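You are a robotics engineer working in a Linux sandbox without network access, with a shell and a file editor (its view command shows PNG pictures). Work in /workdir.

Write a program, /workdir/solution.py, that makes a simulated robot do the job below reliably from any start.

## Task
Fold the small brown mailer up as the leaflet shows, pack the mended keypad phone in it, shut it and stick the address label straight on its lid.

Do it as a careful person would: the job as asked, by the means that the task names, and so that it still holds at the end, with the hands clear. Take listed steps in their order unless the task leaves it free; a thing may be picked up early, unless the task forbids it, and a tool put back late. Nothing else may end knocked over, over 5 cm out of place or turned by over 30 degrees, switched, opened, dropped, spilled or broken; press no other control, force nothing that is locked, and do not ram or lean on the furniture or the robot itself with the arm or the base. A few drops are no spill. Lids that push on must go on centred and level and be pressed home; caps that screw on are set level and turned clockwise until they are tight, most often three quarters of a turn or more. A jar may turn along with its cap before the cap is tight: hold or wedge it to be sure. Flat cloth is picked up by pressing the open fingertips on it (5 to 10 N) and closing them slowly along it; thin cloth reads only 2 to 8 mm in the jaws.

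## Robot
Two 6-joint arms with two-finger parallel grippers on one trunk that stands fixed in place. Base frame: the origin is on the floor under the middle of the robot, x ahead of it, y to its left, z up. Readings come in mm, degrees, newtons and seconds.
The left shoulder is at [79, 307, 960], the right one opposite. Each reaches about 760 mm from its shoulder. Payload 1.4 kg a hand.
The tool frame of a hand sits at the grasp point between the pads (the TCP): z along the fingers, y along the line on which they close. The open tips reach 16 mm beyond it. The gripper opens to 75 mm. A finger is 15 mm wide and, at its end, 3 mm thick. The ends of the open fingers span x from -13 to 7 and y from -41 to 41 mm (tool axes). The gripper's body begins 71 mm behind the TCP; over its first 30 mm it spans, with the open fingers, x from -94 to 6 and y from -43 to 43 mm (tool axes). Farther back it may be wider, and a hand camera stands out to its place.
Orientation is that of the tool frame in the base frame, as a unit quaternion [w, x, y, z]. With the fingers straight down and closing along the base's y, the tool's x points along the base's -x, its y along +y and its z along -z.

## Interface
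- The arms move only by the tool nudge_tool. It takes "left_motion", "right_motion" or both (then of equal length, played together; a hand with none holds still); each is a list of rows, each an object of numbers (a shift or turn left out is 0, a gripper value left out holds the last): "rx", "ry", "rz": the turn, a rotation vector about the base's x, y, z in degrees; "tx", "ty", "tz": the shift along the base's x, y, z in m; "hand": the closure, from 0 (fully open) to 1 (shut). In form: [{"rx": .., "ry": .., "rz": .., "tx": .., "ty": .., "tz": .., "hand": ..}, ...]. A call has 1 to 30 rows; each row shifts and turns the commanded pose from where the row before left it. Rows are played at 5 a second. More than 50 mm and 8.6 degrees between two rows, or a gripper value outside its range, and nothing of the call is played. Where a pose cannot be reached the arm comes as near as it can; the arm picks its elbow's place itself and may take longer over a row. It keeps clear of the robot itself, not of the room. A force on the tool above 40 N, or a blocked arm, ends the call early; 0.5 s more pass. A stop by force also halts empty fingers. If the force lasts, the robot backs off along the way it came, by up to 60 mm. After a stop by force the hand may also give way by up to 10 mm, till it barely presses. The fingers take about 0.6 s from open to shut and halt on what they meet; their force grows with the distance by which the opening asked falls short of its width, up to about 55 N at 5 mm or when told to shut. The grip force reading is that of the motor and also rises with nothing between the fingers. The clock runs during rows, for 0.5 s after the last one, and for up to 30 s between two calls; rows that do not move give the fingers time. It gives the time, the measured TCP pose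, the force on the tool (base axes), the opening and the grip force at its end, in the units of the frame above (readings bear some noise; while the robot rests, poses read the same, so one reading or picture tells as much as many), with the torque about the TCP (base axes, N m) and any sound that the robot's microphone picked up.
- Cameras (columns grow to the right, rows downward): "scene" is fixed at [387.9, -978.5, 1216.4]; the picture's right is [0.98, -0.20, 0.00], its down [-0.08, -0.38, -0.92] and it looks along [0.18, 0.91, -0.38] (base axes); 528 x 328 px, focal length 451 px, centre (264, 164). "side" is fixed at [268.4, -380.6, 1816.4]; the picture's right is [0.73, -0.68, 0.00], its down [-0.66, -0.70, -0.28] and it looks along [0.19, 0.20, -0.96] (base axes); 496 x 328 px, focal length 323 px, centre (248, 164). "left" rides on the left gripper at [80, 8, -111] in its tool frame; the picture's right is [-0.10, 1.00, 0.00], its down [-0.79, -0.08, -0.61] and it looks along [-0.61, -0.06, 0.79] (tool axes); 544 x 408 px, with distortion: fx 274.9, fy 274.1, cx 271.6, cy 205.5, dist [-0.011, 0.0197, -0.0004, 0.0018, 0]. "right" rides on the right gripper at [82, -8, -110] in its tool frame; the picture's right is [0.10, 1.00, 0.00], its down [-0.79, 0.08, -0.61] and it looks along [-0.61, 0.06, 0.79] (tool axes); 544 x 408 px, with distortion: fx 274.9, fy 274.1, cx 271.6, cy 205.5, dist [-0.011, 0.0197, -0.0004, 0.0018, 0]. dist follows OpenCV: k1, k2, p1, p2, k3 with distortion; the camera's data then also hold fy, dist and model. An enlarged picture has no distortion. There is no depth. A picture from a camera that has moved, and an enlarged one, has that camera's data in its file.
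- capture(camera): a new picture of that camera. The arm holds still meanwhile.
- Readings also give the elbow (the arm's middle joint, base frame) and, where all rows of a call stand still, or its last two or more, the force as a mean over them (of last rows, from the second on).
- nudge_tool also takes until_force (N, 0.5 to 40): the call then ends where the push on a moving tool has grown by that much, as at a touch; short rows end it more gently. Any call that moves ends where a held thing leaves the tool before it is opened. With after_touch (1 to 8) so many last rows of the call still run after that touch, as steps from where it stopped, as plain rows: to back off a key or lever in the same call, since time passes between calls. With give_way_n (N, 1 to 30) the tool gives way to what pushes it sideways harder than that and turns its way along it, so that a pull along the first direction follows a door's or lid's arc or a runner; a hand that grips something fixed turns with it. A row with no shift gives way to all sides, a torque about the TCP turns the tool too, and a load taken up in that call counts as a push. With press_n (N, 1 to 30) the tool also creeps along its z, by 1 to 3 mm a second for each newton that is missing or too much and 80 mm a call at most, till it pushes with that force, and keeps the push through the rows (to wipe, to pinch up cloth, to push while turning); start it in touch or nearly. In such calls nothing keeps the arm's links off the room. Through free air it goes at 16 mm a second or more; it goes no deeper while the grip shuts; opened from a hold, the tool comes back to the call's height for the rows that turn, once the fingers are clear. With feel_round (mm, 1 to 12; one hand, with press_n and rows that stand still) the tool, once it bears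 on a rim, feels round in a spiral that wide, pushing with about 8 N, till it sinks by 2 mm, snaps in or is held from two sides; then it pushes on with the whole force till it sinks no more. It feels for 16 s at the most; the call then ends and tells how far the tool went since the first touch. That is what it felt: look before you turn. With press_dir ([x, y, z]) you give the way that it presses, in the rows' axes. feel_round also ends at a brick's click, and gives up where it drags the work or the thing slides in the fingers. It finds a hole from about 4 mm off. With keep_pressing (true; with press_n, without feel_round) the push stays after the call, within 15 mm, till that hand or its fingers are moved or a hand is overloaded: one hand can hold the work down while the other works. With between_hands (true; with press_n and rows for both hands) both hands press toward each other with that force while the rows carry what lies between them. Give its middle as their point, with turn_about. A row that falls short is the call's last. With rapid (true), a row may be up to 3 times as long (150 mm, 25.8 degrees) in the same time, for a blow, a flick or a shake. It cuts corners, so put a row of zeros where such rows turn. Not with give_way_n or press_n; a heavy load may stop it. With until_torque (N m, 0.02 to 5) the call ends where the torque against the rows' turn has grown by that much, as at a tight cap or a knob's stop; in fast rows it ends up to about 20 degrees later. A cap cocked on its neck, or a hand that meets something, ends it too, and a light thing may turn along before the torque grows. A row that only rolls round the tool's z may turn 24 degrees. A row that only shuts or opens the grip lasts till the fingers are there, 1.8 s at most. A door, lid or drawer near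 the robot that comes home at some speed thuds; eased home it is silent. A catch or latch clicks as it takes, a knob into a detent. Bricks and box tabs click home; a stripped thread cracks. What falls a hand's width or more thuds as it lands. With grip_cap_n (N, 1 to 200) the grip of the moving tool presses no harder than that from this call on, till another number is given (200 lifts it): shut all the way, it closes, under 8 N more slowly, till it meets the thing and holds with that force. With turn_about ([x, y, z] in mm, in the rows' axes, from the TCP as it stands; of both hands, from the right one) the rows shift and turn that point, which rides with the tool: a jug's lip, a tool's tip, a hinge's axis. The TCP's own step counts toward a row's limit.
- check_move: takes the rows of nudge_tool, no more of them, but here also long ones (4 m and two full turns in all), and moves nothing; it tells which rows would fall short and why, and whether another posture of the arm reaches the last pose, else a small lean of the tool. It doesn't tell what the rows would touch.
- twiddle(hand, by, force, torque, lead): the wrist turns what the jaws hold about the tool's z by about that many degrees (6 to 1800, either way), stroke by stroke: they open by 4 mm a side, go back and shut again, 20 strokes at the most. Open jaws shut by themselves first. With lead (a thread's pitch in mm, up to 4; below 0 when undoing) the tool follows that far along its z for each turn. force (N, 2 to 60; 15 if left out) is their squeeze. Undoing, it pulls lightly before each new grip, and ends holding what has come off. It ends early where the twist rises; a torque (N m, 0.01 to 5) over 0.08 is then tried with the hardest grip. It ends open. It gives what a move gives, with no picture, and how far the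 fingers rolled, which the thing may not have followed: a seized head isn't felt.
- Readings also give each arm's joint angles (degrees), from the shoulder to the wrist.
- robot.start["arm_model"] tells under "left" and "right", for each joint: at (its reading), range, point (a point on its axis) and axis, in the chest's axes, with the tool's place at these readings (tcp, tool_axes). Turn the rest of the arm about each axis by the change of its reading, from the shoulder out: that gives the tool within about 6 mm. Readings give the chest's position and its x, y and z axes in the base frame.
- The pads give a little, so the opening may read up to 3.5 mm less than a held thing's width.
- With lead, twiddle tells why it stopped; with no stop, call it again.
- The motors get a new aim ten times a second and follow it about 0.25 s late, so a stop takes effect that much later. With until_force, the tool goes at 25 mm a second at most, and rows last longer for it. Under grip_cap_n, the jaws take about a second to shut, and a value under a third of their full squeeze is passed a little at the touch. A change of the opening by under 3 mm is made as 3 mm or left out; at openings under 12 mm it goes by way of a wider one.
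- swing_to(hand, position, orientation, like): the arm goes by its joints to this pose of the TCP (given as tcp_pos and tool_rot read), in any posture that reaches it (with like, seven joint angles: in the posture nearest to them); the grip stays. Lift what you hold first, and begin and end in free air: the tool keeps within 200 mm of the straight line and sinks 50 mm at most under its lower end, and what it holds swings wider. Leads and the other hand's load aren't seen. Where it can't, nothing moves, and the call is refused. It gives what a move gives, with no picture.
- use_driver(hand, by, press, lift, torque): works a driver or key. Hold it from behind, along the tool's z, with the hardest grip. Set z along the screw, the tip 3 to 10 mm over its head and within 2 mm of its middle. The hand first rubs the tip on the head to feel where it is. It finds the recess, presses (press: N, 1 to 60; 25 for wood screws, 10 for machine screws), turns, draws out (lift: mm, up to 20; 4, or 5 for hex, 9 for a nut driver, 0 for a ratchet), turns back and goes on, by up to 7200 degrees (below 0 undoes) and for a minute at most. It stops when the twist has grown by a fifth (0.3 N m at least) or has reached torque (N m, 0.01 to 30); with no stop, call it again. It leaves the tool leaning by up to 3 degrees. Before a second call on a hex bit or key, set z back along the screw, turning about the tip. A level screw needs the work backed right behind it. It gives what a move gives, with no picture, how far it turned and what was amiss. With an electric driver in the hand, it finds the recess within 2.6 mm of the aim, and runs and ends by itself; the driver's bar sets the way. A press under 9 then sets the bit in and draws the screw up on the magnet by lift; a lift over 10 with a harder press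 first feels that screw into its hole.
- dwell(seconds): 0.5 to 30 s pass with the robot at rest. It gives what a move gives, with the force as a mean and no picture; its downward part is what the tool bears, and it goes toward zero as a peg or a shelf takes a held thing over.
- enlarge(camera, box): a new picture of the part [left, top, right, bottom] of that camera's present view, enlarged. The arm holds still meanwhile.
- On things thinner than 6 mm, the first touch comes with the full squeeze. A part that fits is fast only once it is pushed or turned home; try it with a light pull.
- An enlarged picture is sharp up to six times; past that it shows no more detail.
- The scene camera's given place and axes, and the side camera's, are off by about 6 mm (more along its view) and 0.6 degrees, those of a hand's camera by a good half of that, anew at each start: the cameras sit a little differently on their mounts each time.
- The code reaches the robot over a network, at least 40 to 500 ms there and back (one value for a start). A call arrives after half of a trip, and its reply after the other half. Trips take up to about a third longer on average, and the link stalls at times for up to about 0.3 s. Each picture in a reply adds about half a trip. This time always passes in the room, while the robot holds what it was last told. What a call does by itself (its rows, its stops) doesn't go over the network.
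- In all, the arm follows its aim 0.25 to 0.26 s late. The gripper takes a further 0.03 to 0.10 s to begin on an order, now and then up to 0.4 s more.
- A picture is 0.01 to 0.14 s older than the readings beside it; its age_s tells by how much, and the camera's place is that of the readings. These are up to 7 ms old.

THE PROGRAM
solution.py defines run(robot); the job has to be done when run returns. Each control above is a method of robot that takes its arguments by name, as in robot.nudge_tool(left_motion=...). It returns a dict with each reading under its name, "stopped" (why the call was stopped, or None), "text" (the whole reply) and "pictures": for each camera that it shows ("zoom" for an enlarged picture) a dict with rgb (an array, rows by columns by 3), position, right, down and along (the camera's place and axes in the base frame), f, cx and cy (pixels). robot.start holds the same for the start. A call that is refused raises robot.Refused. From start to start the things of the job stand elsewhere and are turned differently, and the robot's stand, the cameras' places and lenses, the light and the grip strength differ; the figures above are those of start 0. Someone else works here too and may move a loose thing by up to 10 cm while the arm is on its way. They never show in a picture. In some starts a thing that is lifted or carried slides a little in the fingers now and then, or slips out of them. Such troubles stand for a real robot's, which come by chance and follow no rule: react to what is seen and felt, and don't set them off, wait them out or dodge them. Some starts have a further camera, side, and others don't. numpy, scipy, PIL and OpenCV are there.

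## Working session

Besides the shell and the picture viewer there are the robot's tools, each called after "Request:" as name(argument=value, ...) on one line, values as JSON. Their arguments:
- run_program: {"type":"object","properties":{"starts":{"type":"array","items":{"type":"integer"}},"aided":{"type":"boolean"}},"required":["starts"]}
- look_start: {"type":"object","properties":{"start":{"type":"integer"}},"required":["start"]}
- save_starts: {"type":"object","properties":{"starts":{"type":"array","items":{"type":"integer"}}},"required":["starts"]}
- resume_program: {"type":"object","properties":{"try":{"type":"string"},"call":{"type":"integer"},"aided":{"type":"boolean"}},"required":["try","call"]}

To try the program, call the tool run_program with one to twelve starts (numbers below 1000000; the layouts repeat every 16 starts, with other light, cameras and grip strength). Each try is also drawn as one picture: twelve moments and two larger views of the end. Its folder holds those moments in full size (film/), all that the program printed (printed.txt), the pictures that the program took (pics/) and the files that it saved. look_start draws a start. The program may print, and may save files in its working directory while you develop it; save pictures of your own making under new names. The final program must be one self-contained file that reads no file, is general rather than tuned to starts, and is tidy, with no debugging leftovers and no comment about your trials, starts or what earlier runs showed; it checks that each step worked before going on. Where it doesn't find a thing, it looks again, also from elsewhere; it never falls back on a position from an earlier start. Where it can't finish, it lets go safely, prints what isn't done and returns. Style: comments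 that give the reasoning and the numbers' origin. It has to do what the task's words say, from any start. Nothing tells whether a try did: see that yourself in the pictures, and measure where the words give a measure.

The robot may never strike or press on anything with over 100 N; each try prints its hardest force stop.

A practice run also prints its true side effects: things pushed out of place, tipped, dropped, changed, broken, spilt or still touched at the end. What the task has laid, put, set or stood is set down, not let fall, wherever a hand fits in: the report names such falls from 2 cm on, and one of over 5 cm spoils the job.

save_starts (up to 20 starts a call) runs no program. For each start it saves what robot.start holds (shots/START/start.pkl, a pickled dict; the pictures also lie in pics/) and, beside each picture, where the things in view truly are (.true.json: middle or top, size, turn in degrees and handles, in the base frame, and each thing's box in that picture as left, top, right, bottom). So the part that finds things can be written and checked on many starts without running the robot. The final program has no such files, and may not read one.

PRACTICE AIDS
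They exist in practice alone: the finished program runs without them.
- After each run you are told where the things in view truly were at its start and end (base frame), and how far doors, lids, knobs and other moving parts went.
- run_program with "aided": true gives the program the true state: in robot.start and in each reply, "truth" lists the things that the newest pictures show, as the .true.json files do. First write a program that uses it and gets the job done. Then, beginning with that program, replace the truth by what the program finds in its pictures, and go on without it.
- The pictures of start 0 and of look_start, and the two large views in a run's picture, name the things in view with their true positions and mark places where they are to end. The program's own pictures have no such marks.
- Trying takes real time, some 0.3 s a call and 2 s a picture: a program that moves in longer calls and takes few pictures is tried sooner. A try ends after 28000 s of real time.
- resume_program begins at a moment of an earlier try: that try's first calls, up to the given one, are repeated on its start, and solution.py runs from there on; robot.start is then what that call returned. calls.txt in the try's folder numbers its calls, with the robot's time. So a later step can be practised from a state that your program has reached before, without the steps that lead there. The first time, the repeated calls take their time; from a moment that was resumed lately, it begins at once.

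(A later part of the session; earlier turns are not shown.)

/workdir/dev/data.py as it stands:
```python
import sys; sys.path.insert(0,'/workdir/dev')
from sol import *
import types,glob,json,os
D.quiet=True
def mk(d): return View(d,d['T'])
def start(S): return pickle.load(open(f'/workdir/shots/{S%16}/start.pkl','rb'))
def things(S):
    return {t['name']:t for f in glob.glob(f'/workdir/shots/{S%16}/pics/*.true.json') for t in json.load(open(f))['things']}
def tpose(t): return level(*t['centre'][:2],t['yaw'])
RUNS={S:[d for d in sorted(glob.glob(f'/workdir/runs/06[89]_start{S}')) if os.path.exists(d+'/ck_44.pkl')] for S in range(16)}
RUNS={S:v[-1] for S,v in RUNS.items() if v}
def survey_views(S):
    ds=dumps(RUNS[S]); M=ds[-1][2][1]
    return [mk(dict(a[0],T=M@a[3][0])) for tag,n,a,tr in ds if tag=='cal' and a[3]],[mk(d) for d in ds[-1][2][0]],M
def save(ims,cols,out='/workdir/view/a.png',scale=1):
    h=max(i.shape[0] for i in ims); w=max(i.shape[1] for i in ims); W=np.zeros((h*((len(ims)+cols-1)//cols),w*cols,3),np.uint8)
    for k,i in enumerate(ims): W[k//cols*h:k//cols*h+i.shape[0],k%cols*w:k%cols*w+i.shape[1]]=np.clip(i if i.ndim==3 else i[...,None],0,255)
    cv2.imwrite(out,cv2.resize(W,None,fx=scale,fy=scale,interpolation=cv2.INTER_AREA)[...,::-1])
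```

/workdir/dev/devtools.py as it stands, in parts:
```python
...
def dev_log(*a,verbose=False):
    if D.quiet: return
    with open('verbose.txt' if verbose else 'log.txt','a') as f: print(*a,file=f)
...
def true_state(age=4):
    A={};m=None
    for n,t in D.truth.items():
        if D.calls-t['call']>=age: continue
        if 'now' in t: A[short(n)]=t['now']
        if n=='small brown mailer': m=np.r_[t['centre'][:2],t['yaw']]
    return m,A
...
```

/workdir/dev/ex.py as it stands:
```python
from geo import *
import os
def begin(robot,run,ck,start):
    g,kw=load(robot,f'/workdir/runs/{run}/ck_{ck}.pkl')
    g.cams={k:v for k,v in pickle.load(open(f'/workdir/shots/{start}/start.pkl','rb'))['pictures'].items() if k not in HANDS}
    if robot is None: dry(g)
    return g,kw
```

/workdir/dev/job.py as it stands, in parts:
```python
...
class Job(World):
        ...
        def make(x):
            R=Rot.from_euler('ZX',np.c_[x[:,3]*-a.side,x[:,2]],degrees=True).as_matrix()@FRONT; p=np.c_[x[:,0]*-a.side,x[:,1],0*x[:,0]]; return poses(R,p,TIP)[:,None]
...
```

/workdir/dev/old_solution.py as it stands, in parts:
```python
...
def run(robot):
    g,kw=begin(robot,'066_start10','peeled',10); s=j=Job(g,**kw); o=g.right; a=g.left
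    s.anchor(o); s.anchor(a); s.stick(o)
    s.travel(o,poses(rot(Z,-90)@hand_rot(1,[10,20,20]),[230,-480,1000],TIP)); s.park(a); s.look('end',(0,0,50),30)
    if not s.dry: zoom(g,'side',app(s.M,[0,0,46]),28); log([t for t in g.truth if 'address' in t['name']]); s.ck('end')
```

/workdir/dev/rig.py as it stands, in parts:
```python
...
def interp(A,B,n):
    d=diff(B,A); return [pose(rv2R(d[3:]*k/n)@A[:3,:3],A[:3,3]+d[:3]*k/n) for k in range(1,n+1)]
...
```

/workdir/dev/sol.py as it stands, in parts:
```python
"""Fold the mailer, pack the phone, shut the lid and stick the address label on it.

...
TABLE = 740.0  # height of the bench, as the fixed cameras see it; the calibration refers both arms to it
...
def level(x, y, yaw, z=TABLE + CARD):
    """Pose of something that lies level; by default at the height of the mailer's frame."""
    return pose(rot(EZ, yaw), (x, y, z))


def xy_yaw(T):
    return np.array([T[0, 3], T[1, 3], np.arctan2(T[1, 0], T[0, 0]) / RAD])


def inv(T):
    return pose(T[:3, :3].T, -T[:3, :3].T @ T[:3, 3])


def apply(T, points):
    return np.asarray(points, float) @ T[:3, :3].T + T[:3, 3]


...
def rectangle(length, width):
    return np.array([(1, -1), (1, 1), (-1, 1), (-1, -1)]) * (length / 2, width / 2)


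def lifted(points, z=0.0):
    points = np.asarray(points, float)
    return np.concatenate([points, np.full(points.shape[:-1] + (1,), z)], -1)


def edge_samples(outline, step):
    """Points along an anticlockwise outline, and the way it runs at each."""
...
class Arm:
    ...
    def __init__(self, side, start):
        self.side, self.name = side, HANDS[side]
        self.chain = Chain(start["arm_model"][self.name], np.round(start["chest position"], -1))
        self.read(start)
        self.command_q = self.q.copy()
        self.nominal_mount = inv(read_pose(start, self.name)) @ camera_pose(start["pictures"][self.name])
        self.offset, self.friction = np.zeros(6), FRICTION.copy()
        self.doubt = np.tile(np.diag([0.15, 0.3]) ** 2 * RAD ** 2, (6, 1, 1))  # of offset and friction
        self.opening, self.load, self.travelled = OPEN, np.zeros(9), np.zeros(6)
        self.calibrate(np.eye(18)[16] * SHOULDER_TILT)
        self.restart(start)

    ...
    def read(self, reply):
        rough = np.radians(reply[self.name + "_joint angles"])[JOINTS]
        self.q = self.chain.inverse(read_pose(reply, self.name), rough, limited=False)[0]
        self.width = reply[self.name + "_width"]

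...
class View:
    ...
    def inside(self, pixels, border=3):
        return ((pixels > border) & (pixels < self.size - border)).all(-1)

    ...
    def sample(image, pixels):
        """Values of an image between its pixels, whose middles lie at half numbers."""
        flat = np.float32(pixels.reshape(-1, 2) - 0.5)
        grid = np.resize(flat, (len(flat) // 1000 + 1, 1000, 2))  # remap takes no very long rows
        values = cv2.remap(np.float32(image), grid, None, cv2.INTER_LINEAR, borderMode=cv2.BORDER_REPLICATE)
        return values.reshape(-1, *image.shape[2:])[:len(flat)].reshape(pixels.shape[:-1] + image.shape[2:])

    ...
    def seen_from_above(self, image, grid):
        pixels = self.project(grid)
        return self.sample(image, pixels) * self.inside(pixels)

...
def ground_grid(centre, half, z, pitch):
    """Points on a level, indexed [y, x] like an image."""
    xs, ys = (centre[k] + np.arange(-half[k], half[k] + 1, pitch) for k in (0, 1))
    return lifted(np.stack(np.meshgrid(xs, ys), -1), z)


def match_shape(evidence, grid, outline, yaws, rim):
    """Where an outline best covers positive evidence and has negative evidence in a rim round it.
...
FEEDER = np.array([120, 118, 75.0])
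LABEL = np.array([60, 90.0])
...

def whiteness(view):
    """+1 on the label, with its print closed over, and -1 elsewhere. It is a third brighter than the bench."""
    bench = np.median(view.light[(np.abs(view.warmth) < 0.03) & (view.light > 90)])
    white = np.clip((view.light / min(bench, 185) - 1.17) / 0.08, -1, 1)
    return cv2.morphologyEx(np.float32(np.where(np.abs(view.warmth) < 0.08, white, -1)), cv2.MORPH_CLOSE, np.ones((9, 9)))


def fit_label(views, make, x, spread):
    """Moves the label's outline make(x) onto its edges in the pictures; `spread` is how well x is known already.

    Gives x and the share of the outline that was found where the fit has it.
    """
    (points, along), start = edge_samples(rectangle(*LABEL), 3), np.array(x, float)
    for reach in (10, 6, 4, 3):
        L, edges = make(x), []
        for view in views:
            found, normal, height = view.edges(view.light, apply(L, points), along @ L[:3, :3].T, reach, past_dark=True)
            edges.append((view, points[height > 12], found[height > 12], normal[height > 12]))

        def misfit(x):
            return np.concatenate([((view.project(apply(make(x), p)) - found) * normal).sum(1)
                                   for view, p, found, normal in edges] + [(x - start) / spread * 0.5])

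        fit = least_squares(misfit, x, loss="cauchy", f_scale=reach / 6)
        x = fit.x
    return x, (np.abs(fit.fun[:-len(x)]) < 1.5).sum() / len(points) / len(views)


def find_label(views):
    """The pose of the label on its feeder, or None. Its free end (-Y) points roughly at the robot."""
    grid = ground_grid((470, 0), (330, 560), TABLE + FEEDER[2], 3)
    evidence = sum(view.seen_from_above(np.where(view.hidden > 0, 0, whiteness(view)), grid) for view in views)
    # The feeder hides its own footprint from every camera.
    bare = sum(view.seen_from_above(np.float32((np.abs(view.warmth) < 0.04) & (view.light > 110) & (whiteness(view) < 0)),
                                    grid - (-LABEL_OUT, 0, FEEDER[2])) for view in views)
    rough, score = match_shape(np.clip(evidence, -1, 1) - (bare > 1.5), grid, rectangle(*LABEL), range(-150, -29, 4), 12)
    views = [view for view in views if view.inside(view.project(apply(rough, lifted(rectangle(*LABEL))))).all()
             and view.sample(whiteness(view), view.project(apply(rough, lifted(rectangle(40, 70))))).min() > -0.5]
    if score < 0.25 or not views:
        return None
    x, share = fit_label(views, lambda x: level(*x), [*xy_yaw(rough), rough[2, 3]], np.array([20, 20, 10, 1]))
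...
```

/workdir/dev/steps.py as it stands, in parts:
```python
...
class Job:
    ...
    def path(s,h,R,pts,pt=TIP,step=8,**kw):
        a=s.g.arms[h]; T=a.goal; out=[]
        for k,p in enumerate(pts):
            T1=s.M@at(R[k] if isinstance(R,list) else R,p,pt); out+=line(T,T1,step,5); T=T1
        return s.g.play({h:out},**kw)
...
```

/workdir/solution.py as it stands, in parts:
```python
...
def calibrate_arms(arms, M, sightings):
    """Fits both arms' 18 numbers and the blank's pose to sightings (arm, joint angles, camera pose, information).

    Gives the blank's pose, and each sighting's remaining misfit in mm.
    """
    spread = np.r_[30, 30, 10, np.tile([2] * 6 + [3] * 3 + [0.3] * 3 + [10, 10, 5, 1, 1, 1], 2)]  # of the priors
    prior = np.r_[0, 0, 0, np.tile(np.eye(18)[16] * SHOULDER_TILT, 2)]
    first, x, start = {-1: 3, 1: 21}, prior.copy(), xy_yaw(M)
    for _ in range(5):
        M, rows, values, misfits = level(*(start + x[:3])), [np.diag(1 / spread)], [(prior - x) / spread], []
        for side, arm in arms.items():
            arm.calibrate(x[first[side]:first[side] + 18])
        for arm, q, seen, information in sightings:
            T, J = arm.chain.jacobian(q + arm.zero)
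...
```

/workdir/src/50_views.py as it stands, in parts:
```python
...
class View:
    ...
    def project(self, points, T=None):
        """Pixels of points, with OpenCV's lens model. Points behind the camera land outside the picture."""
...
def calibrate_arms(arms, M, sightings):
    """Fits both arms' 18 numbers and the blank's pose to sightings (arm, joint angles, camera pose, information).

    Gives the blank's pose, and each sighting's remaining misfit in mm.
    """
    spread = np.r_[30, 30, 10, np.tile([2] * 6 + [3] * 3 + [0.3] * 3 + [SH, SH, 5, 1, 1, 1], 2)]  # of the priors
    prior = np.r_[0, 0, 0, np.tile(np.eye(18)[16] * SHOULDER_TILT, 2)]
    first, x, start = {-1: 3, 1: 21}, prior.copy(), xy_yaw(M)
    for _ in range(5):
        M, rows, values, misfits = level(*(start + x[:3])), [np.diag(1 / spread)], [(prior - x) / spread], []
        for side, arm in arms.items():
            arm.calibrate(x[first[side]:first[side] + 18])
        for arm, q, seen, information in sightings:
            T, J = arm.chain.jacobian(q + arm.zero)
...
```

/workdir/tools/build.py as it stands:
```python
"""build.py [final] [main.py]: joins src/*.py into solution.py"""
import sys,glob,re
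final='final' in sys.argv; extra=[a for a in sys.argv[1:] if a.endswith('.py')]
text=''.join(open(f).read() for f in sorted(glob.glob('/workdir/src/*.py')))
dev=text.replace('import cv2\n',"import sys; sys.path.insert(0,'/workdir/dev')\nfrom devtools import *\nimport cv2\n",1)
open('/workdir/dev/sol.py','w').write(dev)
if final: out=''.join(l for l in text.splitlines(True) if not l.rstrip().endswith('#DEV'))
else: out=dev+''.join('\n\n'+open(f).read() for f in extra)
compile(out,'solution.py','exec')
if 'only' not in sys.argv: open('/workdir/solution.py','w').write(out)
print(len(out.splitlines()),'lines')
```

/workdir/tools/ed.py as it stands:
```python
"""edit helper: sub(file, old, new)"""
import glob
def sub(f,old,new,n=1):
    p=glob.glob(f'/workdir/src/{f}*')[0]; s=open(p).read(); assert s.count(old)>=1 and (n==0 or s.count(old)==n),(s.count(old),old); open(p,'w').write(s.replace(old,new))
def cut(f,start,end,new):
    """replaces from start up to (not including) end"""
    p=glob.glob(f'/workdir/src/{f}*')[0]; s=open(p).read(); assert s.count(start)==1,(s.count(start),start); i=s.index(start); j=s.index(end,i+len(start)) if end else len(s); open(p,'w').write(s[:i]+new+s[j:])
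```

View /workdir/runs/037_start10/film.png

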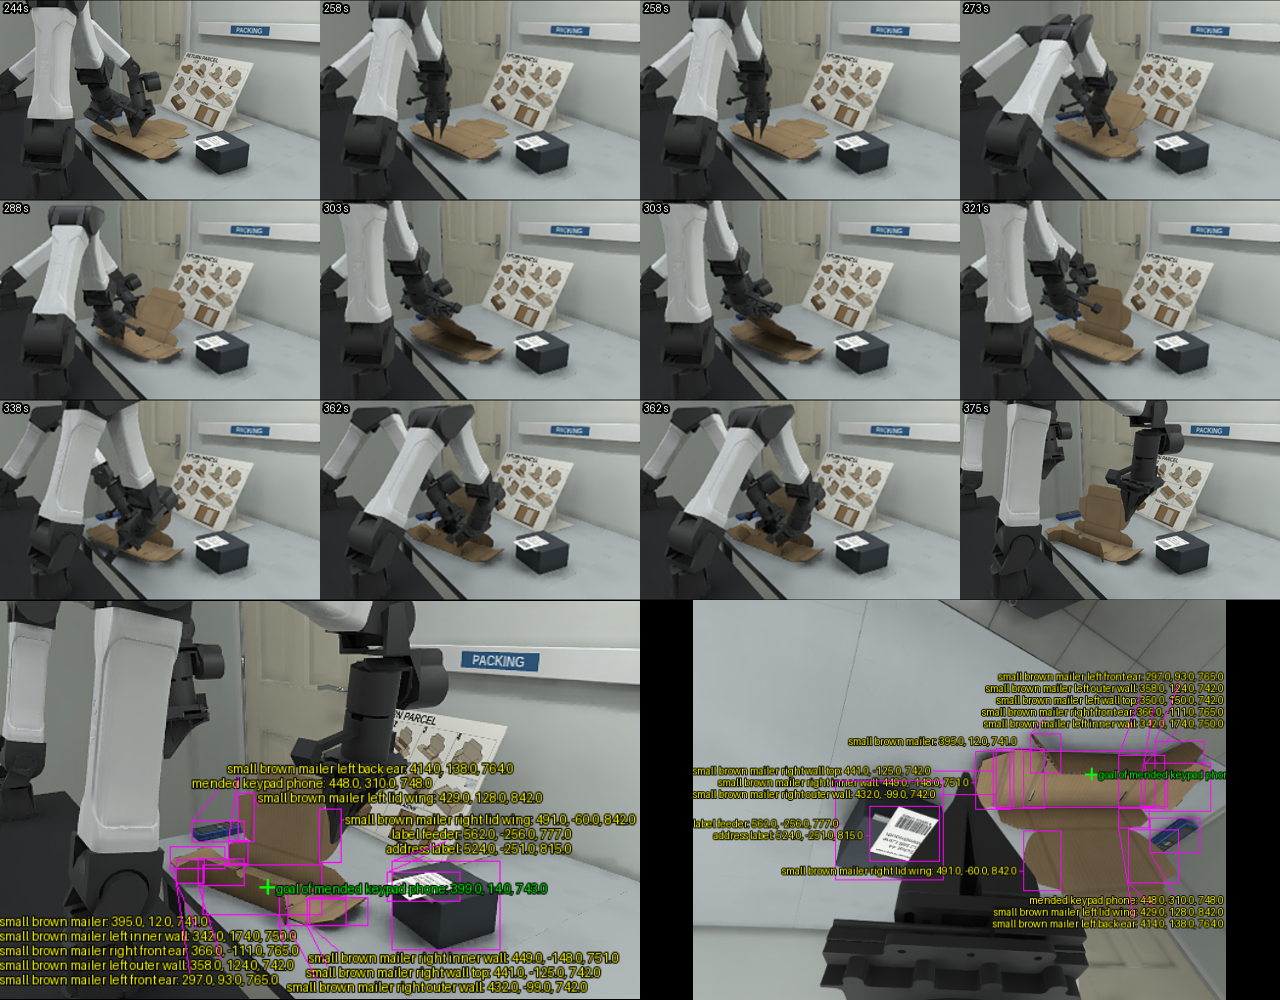

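```bash
cd /workdir && tail -c 1300 runs/037_start10/log.txt; for r in 024 025 026 030 031 032 037 038 039 040 041 042 044 045 046 047 052 054 055 056 057 058 059 063 064; do echo "== $r: $(sed -n '4,$p' runs/${r}_start10/solution.py | sed 's/g,kw=begin(robot,//; s/s=j=Job(g,\*\*kw);//' | tr -s ' \n' ' ' | cut -c1-330)"; done
```

```text
0], -75.0, 0) Lbear=-10 Lin=20 back=140 front=32 lid=-6 tuck=-1 | seen 12
   [dwelt #217] ([407.0, 16.0, 741.0], -75.0, 0) Lbear=-11 Lin=20 back=141 front=32 lid=-6 tuck=-1 | seen 12
   [rest #219] ([397.0, 11.0, 742.0], -72.0, 0) Lin=20 back=83 front=32 tuck=-1 | seen 12
   [ #222] ([397.0, 11.0, 742.0], -72.0, 0) Lin=20 Rin=23 | seen 11
== checkpoint back call 222 t 329.4
  plan front right [44 24 -6 32 15 -4] {'Rwing': 10, 'trunk': 11, 'front': 11}
  plan hold left [-21  17  35  11  92] {'front': 10, 'other': 10, 'lid': 13}
  hold [17.8 12.7 -1.7] [-2.1  2.6 25.1] [  0.2  -0.2 -19.6]
  follow  47>40(1.2N e7 p11 f-1.3) 62>74(3.3N e-9 p3 f0.5) 77>80(2.4N e-2 p3 f0.6) 92>92(2.7N e-1 p1 f0.7) 107>109(3.2N e-1 p1 f1.4) 122>118(3.5N e2 p3 f2.4) 135>129(4.7N e3 p5 f-0.1)
   [135 #235] ([397.0, 11.0, 741.0], -72.0, 0) Rin=23 back=83 front=132 | seen 12
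  follow  145>134(8.2N e5 p7 f6.8) 145>138(10.2N e3 p7 f7.3) 154>142(14.5N e6 p8 f12.2) 154>149(16.8N e2 p8 f14.8)
   [top #242] ([397.0, 11.0, 741.0], -72.0, 0) Lfear=-72 Rfear=-68 Rin=23 back=83 front=158 | seen 12
   [rest #244] ([397.0, 11.0, 741.0], -72.0, 0) Lfear=-40 Rfear=-38 back=83 front=94 | seen 12
   [end #251] ([395.0, 12.0, 741.0], -72.0, 0) Lfear=-40 Lin=20 Rfear=-38 Rin=23 | seen 11
== checkpoint walls call 251 t 374.8
== 024:  '022_start10','canon',10); j=Job(g,**kw) for a,edge,out,r,names in ((g.left,(-194,0),(-1,0),48,('Lin','Ltop')),(g.right,(194,0),(1,0),48,('Rin','Rtop')),(g.right,(35,-102),(0,-1),48,('front',))): for k in range(3): b=sum(j.A.get(n,0) for n in names) if b>=22: break j.pinch(a,edge,out,r,b); j.look('rest',guess={names[0]:b+12}) i
== 025:  '024_start10','pinched',10); j=Job(g,**kw) j.drag2(pose(rot(Z,-72),[410,25,743])); j.look('dragged'); j.ck('d') j.raise_back([110,120,130]); j.ck('back'); assert j.A['back']>50 j.park(g.left) j.push_front(1,[110,120,130]); j.ck('front') 
== 026:  '025_start10','d',10); j=Job(g,**kw) j.push_front(1,[70,90,110,130,145,160]); j.ck('front') 
== 030:  '025_start10','d',10); j=Job(g,**kw) j.push_front(1,[60,100,132],dwell=[20]); j.ck('front'); j.park(g.right) j.raise_back([140]); j.ck('back') j.park(g.left); j.park(g.right); j.look('end',(0,0,40),80,cams=('side','left','right')); j.ck('walls') 
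== 031:  '025_start10','d',10); j=Job(g,**kw) j.push_front(1,[70,130],dwell=[20]); j.ck('front'); j.park(g.right) j.raise_back([90,130]); j.ck('back') j.park(g.left); j.park(g.right); j.look('end',(0,0,40),80,cams=('side','left','right')); j.ck('walls') 
== 032:  '025_start10','d',10); j=Job(g,**kw) j.push_front(1,[85]); j.ck('front'); j.park(g.right) j.raise_back([130]); j.ck('back'); j.park(g.right) j.push_front(1,[130],X=14,dwell=[20]) j.park(g.left); j.park(g.right); j.look('end',(0,0,40),80,cams=('side','left','right')); j.ck('walls') 
== 037:  '032_start10','front',10); j=Job(g,**kw); j.park(g.right) j.raise_back(154); j.park(g.right); j.park(g.left); j.look(); j.ck('back') j.deep_front(154) j.park(g.left); j.park(g.right); j.look('end',(0,0,40),80,cams=('side','left','right')); j.ck('walls') 
== 038:  '037_start10','walls',10); j=Job(g,**kw); j.A['Rbear']=0; log(j.A) j.ears(1); j.park(g.left); j.ears(-1,nudge=True); j.park(g.right); j.look('end',(0,0,40),80,cams=('side','left','right')); j.ck('ears') 
== 039:  '037_start10','walls',10); j=Job(g,**kw); j.A['Rbear']=0 c=g.call; n0=g.calls def call(name,**k): r=c(name,**k) if name=='nudge_tool': log(g.calls,[h for h in k if 'motion' in h],len(k.get('left_motion',k.get('right_motion'))),'L',j.tip('left'),r['left_ft_force'],r['left_ft_torque'],r['left_grip_force'],r['left_width'],'R',j.ti
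== 040:  '037_start10','back',10); j=Job(g,**kw); j.A['Rbear']=0 j.boxes['label']=(pose(rot(Z,-97),[524,-251,810]),np.array([30,45,8])) j.drag2(pose(rot(Z,-76),[400,52,743]),pts=((-118,-12),(118,-12)),N=5); j.park(g.left); j.park(g.right); j.look('dragged') j.deep_front(141); j.park(g.left); j.park(g.right); j.look('walls'); j.ck('walls
== 041:  '040_start10','ears',10); j=Job(g,**kw); j.A['Rwing']=21 j.side(-1,watch=(4,5,6,7,8,9,10,12),nudge=('back',)); j.park(g.left); j.park(g.right); j.look('end',(0,0,40),80,cams=('side','left','right')); j.ck('side1') 
== 042:  '040_start10','ears',10); j=Job(g,**kw); j.A['Rwing']=21 j.side(-1,watch=(4,6,7,8,9,10,11),nudge=('back','front')); j.park(g.left); j.park(g.right); j.look('end',(0,0,40),80,cams=('side','left','right')); j.ck('side1') 
== 044:  '043_start10','Lhalf',10); j=Job(g,**kw); a=g.left; A=dict(j.A); j.A.update(Lin=20,Lout=0,Ltop=0); along=j.side(-1,plan=True); j.A=A j.press_ears(g.right,j.plan_ears(g.right,cloud(a,[j.M@along(u)[0] for u in (8,9,10)],30))); j.ck('pressed') F=j.guide(a,along,[8,8.33,8.66,9,9.33,9.66,10],[-1,0,-3],most=8,watch=(8.33,9,10)) g.pla
== 045:  '043_start10','Lhalf',10); j=Job(g,**kw); a=g.left; A=dict(j.A); j.A.update(Lin=20,Lout=0,Ltop=0); along=j.side(-1,plan=True); j.A=A o=g.right; o.bias=pickle.load(open('/workdir/runs/040_start10/ck_ears.pkl','rb'))[0].right.bias; o.band=BAND.copy(); o.qc=o.q+o.bias+o.dir*o.bandat(o.q); o.Tc=o.kin.fk(o.qc); o.goal=o.pose(); o.qg
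== 046:  '045_start10','squeezed',10); j=Job(g,**kw); a=g.left; o=g.right; h=a.name; T=a.goal; C=('side','left') def step(tag,T,w,F,n=4,**kw): g.play({h:line(a.goal,T,4,3)+[T]*n},grip={h:w},force={h:j.M[:3,:3]@F},free=False,**kw); log(tag,j.tip(h),a.width,a.force,g.last['left_grip_force']); j.look(tag,(-90,0,20),18,cams=C) step('cap35',
== 047:  '040_start10','ears',10); j=Job(g,**kw) j.ears(1); j.park(g.left); j.ck('ears') j.side(-1,watch=(5,7,9)) 
== 052:  '051_start10','lifted',10); j=Job(g,**kw); o=g.left j.unbend(1); j.ck('wing'); assert j.A['Rwing']<8 j.side(1,watch=(3,5),held=True) 
== 054:  '052_start10','wing',10); j=Job(g,**kw) j.crease_top(1); j.ck('top') 
== 055:  '052_start10','squeezed',10); a=g.right; side=1; C=(90,0,25) def roll(lam,z,tilt=30): d=(46.5-z)/np.cos(0); w=9*np.cos(lam*RAD)+(d+9*np.sin(lam*RAD))*np.tan(lam*RAD); R=rot([1,0,0],tilt)@FRONT p=np.array([side*94.5,-4,z])+R@[0,0,-d/np.cos(tilt*RAD)] return s.M@at(rot([0,1,0],-side*lam)@R,p,[0,-side*w/2,16-d/np.cos(tilt*RAD)]),w
== 056:  '052_start10','squeezed',10); a=g.right; side=1; C=(90,0,25) j.latch(a,side,C) 
== 057:  '056_start10','opened',10); a=g.right s.A.update(Lout=90,Ltop=78,Lin=101,Lfear=90,Lbear=90,Rbear=90,Rfear=90,Rout=90,Rtop=78,Rin=101,back=89,front=90) s.run(a,[shift(a.goal,Z*55)],step=14); s.park(a) s.pack(pose(None,[448,310,740])); s.look('packed'); s.ck('packed') o=g.left; s.clamp(o,s.plan_clamp(o,[s.A],None)); s.shove(o,pos
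== 058:  '057_start10','wing-1',10); a=g.right s.twist_tuck(g.left); s.ck('tuck'); assert s.A['tuck']>45 s.shut(g.left) 
== 059:  '057_start10','wing-1',10); o=g.right s.rail(o,s.plan_rail(o,None,(-3,0,15),90,56,41),14); s.look('rail',(0,0,80),70) s.twist_tuck(g.left); s.ck('tuck'); assert s.A['tuck']>45 s.shut(g.left) 
== 063:  '059_start10','tuck',10); o=g.right; a=g.left s.unhold(o); s.travel(o,poses(rot(Z,-90)@hand_rot(1,[10,0,20]),[260,-400,960],TIP)); s.look('free',(0,0,80),70); s.ck('free') t=s.vee(a) if t: s.press_home(a,t) 
== 064:  '063_start10','free',10); o=g.right; a=g.left t=s.vee(a) if t: s.press_home(a,t) 
```

```bash
cd /workdir && python3 - <<'E'
import sys; sys.path.insert(0,'tools')
from ed import *
sub('50','[SH, SH, 5, 1, 1, 1]','[10, 10, 5, 1, 1, 1]')
E
python3 tools/build.py only; mkdir -p /tmp/dry; cd /tmp/dry; cat > lab.py <<'E'
import sys; sys.path.insert(0,'/workdir/dev')
from data import *
ims=[]
for S in (4,8,13,15):
    cal,ov,M=survey_views(S); th=things(S); G=M@inv(tpose(th['small brown mailer'])); L=G@tpose(th['address label']); L[2,3]=815
    for v in ov[1::2]:
        px=v.project(apply(L,lifted(rectangle(*LABEL)))); c=np.int32(px.mean(0)); 
        im=v.rgb.copy(); w=np.repeat((whiteness(v)[...,None]+1)*127,3,2)
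        for i in (im,w):
            i=np.ascontiguousarray(np.clip(i,0,255).astype(np.uint8)); cv2.polylines(i,[np.int32(px)],True,(255,0,0),1); ims.append(cv2.resize(i,None,fx=.55,fy=.55,interpolation=cv2.INTER_AREA))
save(ims,4)
print({k:(v['size'] if 'size' in v else None) for k,v in th.items() if 'mailer ' not in k}); print(start(0)['arm_model']['right']['range'])
E
python3 lab.py
```

```text
1086 lines
{'small brown mailer': [186.0, 108.0, 3.0], 'mended keypad phone': [112.0, 48.0, 17.0], 'address label': [60.0, 90.0, 0.0], 'label feeder': [120.0, 118.0, 75.0]}
[[-148.0, 173.0], [-88.0, 118.0], [0.0, 0.0], [2.0, 175.0], [-88.0, 88.0], [2.0, 178.0], [-118.0, 118.0]]
```

View /workdir/view/a.png

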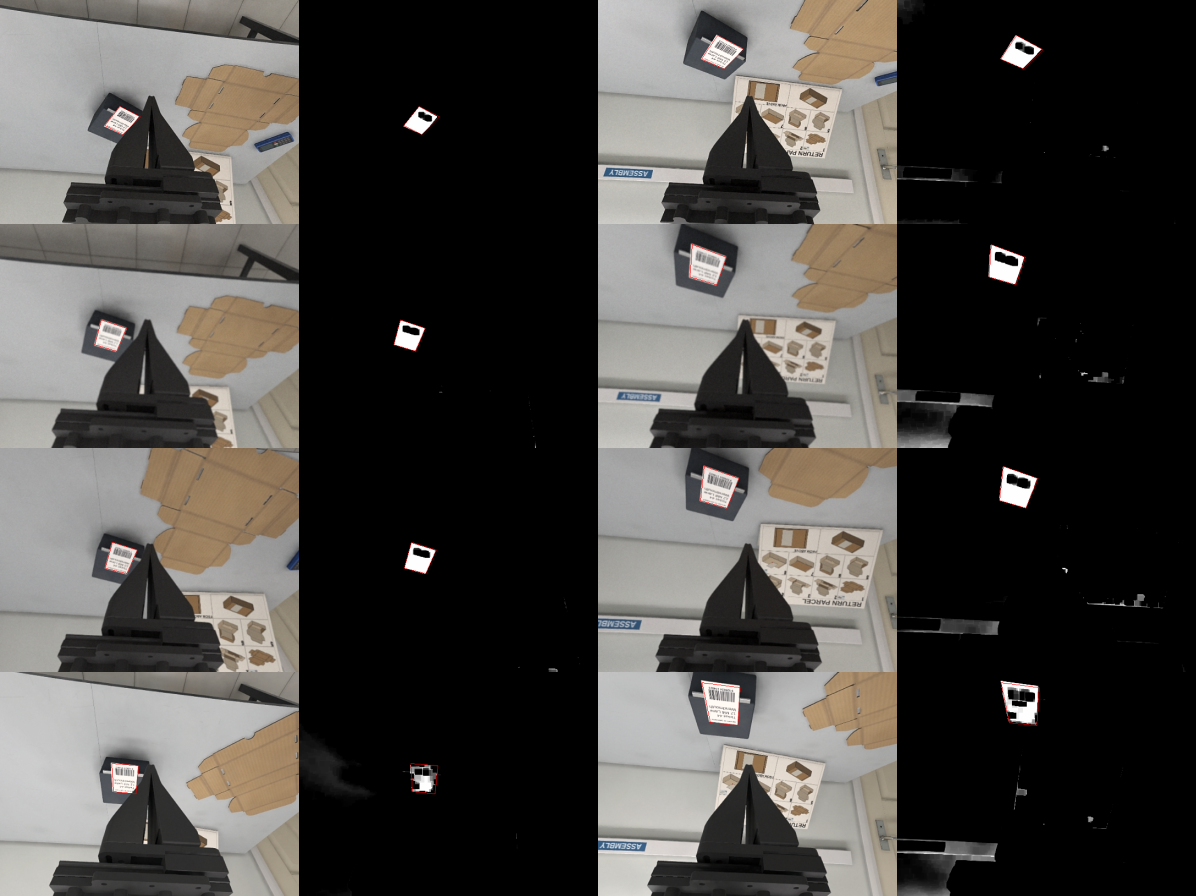

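```bash
cd /workdir && python3 - <<'E'
import sys; sys.path.insert(0,'tools')
from ed import *
s=open('src/55_things.py').read()
i=s.index('def whiteness')
s=s[:i]+'''def whiteness(view):
    """+1 on the label, with its print closed over, about 0 on the bench, and -1 on the dark feeder."""
    bench = np.median(view.light[(np.abs(view.warmth) < 0.03) & (view.light > 90)])
    closed = cv2.morphologyEx(view.light, cv2.MORPH_CLOSE, np.ones((9, 9)))
    return np.interp(closed / min(bench, 195), (0.45, 1, 1.2), (-1, 0, 1)) * (view.warmth < 0.08)


def fit_label(views, make, x, spread, reaches=(10, 6, 4, 3)):
    """Moves the label's outline make(x) onto its edges in the pictures; `spread` is how well x is known already.

    Gives x and the share of the outline that was found where the fit has it.
    """
    (points, along), start = edge_samples(rectangle(*LABEL), 3), np.r_[x, 0.0]
    x = start  # its last number lets the blur of the pictures widen the outline
    for reach in reaches:
        L, edges = make(x[:-1]), []
        for view in views:
            found, normal, height = view.edges(view.light, apply(L, points), along @ L[:3, :3].T, reach, past_dark=True)
            edges.append((view, points[height > 12], found[height > 12], normal[height > 12]))

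        def misfit(x):
            return np.concatenate([((view.project(apply(make(x[:-1]), p)) - found) * normal).sum(1) + x[-1]
                                   for view, p, found, normal in edges] + [(x - start) / np.r_[spread, 0.3] * 0.5])

        fit = least_squares(misfit, x, loss="cauchy", f_scale=reach / 6)
        x = fit.x
    return x[:-1], (np.abs(fit.fun[:-len(x)]) < 1.5).sum() / len(points) / len(views)


def find_label(views):
    """The pose of the label on its feeder, or None. Its free end (-Y) points roughly at the robot."""
    top = TABLE + FEEDER[2]
    grid, corners = ground_grid((470, 0), (330, 560), top, 3), lifted(rectangle(*LABEL))
    evidence = sum(view.seen_from_above(whiteness(view), grid) for view in views)
    rough, score = match_shape(np.clip(evidence / min(2, len(views)), -1, 1), grid, rectangle(*LABEL), range(-150, -29, 4), 12)
    views = [view for view in views if view.inside(view.project(apply(rough, corners))).all()
             and view.sample(whiteness(view), view.project(apply(rough, 0.8 * corners))).min() > 0]
    if score < 0.4 or not views:
        return None
    x, share = fit_label(views, lambda x: level(*x, top), xy_yaw(rough), [20, 20, 10])
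    dev_log("  label", x, round(score, 2), round(share, 2), len(views), verbose=True)  #DEV
    return level(*x, top) if share > 0.35 else None
'''
open('src/55_things.py','w').write(s)
E
python3 tools/build.py only; cd /tmp/dry; cat > lab.py <<'E'
import sys; sys.path.insert(0,'/workdir/dev')
from data import *
import sol
sol.dev_log=lambda *a,**k: print(*a,end=' ')
for S in RUNS:
    cal,ov,M=survey_views(S); th=things(S); G=M@inv(tpose(th['small brown mailer'])); L=G@tpose(th['address label']); 
    f=find_label(ov); print(S, None if f is None else xy_yaw(f)-xy_yaw(L), xy_yaw(inv(tpose(th['address label']))@tpose(th['label feeder'])))
E
python3 lab.py
```

```text
1085 lines
0 None [-0.7 38.  -0. ]
  label [ 587.5 -306.9 -121.9] 0.64 1.0 2 Traceback (most recent call last):
  File "/tmp/dry/lab.py", line 7, in <module>
    f=find_label(ov); print(S, None if f is None else xy_yaw(f)-xy_yaw(L), xy_yaw(inv(tpose(th['address label']))@tpose(th['label feeder'])))
                                                                                                                        ~~^^^^^^^^^^^^^^^^
KeyError: 'label feeder'
```

```bash
cd /tmp/dry; sed -i "s/, xy_yaw(inv(tpose(th\['address label'\])).*$/)/" lab.py; python3 lab.py
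```

```text
0 None
  label [ 587.5 -306.9 -121.9] 0.64 1.0 2 1 [ 2.  -0.1 -0.1]
  label [ 351.3 -323.9 -102.2] 0.44 0.97 1 2 [ 2.8 -1.8 -0.4]
3 None
  label [ 506.1 -252.4 -120.7] 0.84 1.0 2 4 [-0.1 -2.2  0.3]
  label [ 489.8 -373.3  -71.6] 0.7 1.0 2 5 [-2.3 -1.9 -1. ]
  label [ 612.1 -243.5  -68.8] 0.72 1.0 2 6 [ 3.4 -0.7 -0. ]
  label [ 477.8 -276.1 -108.3] 0.81 0.98 2 8 [-0.4 -1.2 -0.5]
  label [ 371.6 -177.8  -95.2] 0.59 0.9 1 9 [ 1.1 -2.3 -0.3]
  label [ 556.  -251.6  -71.7] 0.74 1.0 1 11 [ 2.4 -0.5 -0.6]
  label [ 600.7 -275.   -75.8] 0.7 1.0 1 12 [2.  0.9 0.6]
  label [ 469.2 -250.7 -105.9] 0.86 1.0 2 13 [ 0.5 -1.   0.2]
  label [ 455.4 -239.3  -91.3] 0.63 1.0 1 15 [-3.5 -1.6 -0.3]
```

```bash
cd /workdir && grep -n "def play\|def move" dev/rig.py; sed -n '4,$p' runs/057_start10/solution.py | tail -4 | cut -c1-420; sed -n '4,$p' runs/051_start10/solution.py | cut -c1-400;  sed -n '4,$p' runs/048_start10/solution.py | cut -c1-400; grep -A14 "firm" runs/056_start10/log.txt | cut -c1-200 | head -24; grep -n "leaflet" dev/plan.py | cut -c1-300
```

```text
78:    def play(s,paths,grip={},force={},free=True,rest=1,again=4,**kw):
112:    def move(s,goals,step=30,turn=6,**kw):
        s.rail(o,s.plan_rail(o,p[3])); s.look('held')
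        s.wing(side,142,p); s.park(a); s.unhold(o); s.park(o); s.ck('wing%d'%side)
    s.twist_tuck(g.left); s.ck('tuck')
    if s.dry: s.shut(g.left)
    g,kw=begin(robot,'050_start10','ears',10); j=Job(g,**kw)
    j.lift_side(1); j.ck('lifted')
    j.side(1,watch=(3,5),held=True)
    g,kw=begin(robot,'046_start10','down',10); j=s=Job(g,**kw); a=g.left; side=-1; C=(-90,0,25)
    g.play({a.name:[a.goal]*3},force={a.name:-Z*5},free=False); L=inv(s.M)@a.pose(); p=s.tip(a.name); d=49-p[2]
    def roll(lam):
        w=9*np.cos(lam*RAD)+(d+9*np.sin(lam*RAD))*np.tan(lam*RAD)
        return at(rot([0,1,0],-side*lam)@L[:3,:3],app(L,[0,-side*4.5,16-d]),[0,-side*w/2,16-d]),w
    for lams in ((3,6),(9,12),(15,18),(21,24)):
        K2=[roll(l) for l in lams]; s.g.play({a.name:[s.M@k[0] for k in K2]},grip={a.name:[k[1]-4 for k in K2]},force={a.name:[0,0,-8,0,side*70,0]},free=False)
        log(a.width,K2[-1][1],pd(diff(a.pose(),a.goal)),s.g.last[a.name+'_grip_force']); s.look('roll %d'%lams[-1],C,18,cams=('side','left'))
    K2=[roll(l) for l in (20,10,0)]; s.g.play({a.name:[s.M@k[0] for k in K2]},grip={a.name:[30,40,50]},free=False,rest=3); s.look('opened',C,20); s.ck('opened')
   [firm #552] ([434.0, 108.0, 743.0], -94.0, 1) Lin=101 Lout=89 Ltop=77 Rfear=89 Rin=122 Rout=90 Rtop=56 Rwing=-5 back=88 front=89 lid=-1 | seen 12
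== checkpoint firm call 552 t 802.1
4 3.750102355573362 600 9.1 [-0.4  0.5 -0.3  0.4  1.6 -0.4] 32.2
   [roll 4 #555] ([433.0, 108.0, 741.0], -94.0, 0) Lin=101 Lout=89 Ltop=77 Rfear=90 Rin=120 Rout=90 Rtop=59 Rwing=-5 back=88 front=89 lid=-1 | seen 12
8 6.128375174172027 637 10.3 [ 1.2  2.8  0.7  2.   1.8 -0.3] 32.7
   [roll 8 #558] ([434.0, 110.0, 741.0], -93.0, 0) Lin=101 Lout=89 Ltop=77 Rfear=90 Rin=118 Rout=90 Rtop=60 Rwing=-5 back=88 front=89 lid=-1 | seen 12
12 10.349567035504771 918 12.8 [ 0.9  2.7  0.3  1.8  1.8 -0.8] 34.7
   [roll 12 #561] ([434.0, 110.0, 741.0], -93.0, 0) Lin=101 Lout=89 Ltop=77 Rfear=90 Rin=111 Rout=90 Rtop=68 Rwing=-5 back=88 front=90 lid=-1 | seen 12
16 14.19789525310457 1165 15.2 [ 0.7  2.6  0.7  1.9  1.9 -0.9] 32.2
   [roll 16 #564] ([434.0, 110.0, 741.0], -93.0, 0) Lin=101 Lout=89 Ltop=77 Rfear=89 Rin=104 Rout=90 Rtop=76 Rwing=-5 back=88 front=90 lid=-1 | seen 12
20 17.611614606761357 1436 17.6 [ 0.9  3.1  1.2  2.5  2.  -0.8] 33.6
   [roll 20 #567] ([434.0, 110.0, 741.0], -93.0, 0) Lin=101 Lout=89 Ltop=77 Rfear=89 Rin=102 Rout=90 Rtop=78 Rwing=-5 back=88 front=90 lid=-1 | seen 12
  note#568 heard: click, click
22 19.11936099413238 1794 18.7 [ 1.3  4.   1.5  3.   2.  -0.7] 35.4
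   [roll 22 #570] ([434.0, 110.0, 741.0], -93.0, 0) Lin=101 Lout=89 Ltop=77 Rfear=89 Rin=101 Rout=90 Rtop=79 Rwing=-5 back=88 front=90 lid=-1 | seen 12
  note#571 stopped in row 2 (right hand): the force on the tool passed its limit at 43 N (the readings are from after the stop); the commanded pose is now the measured one
```

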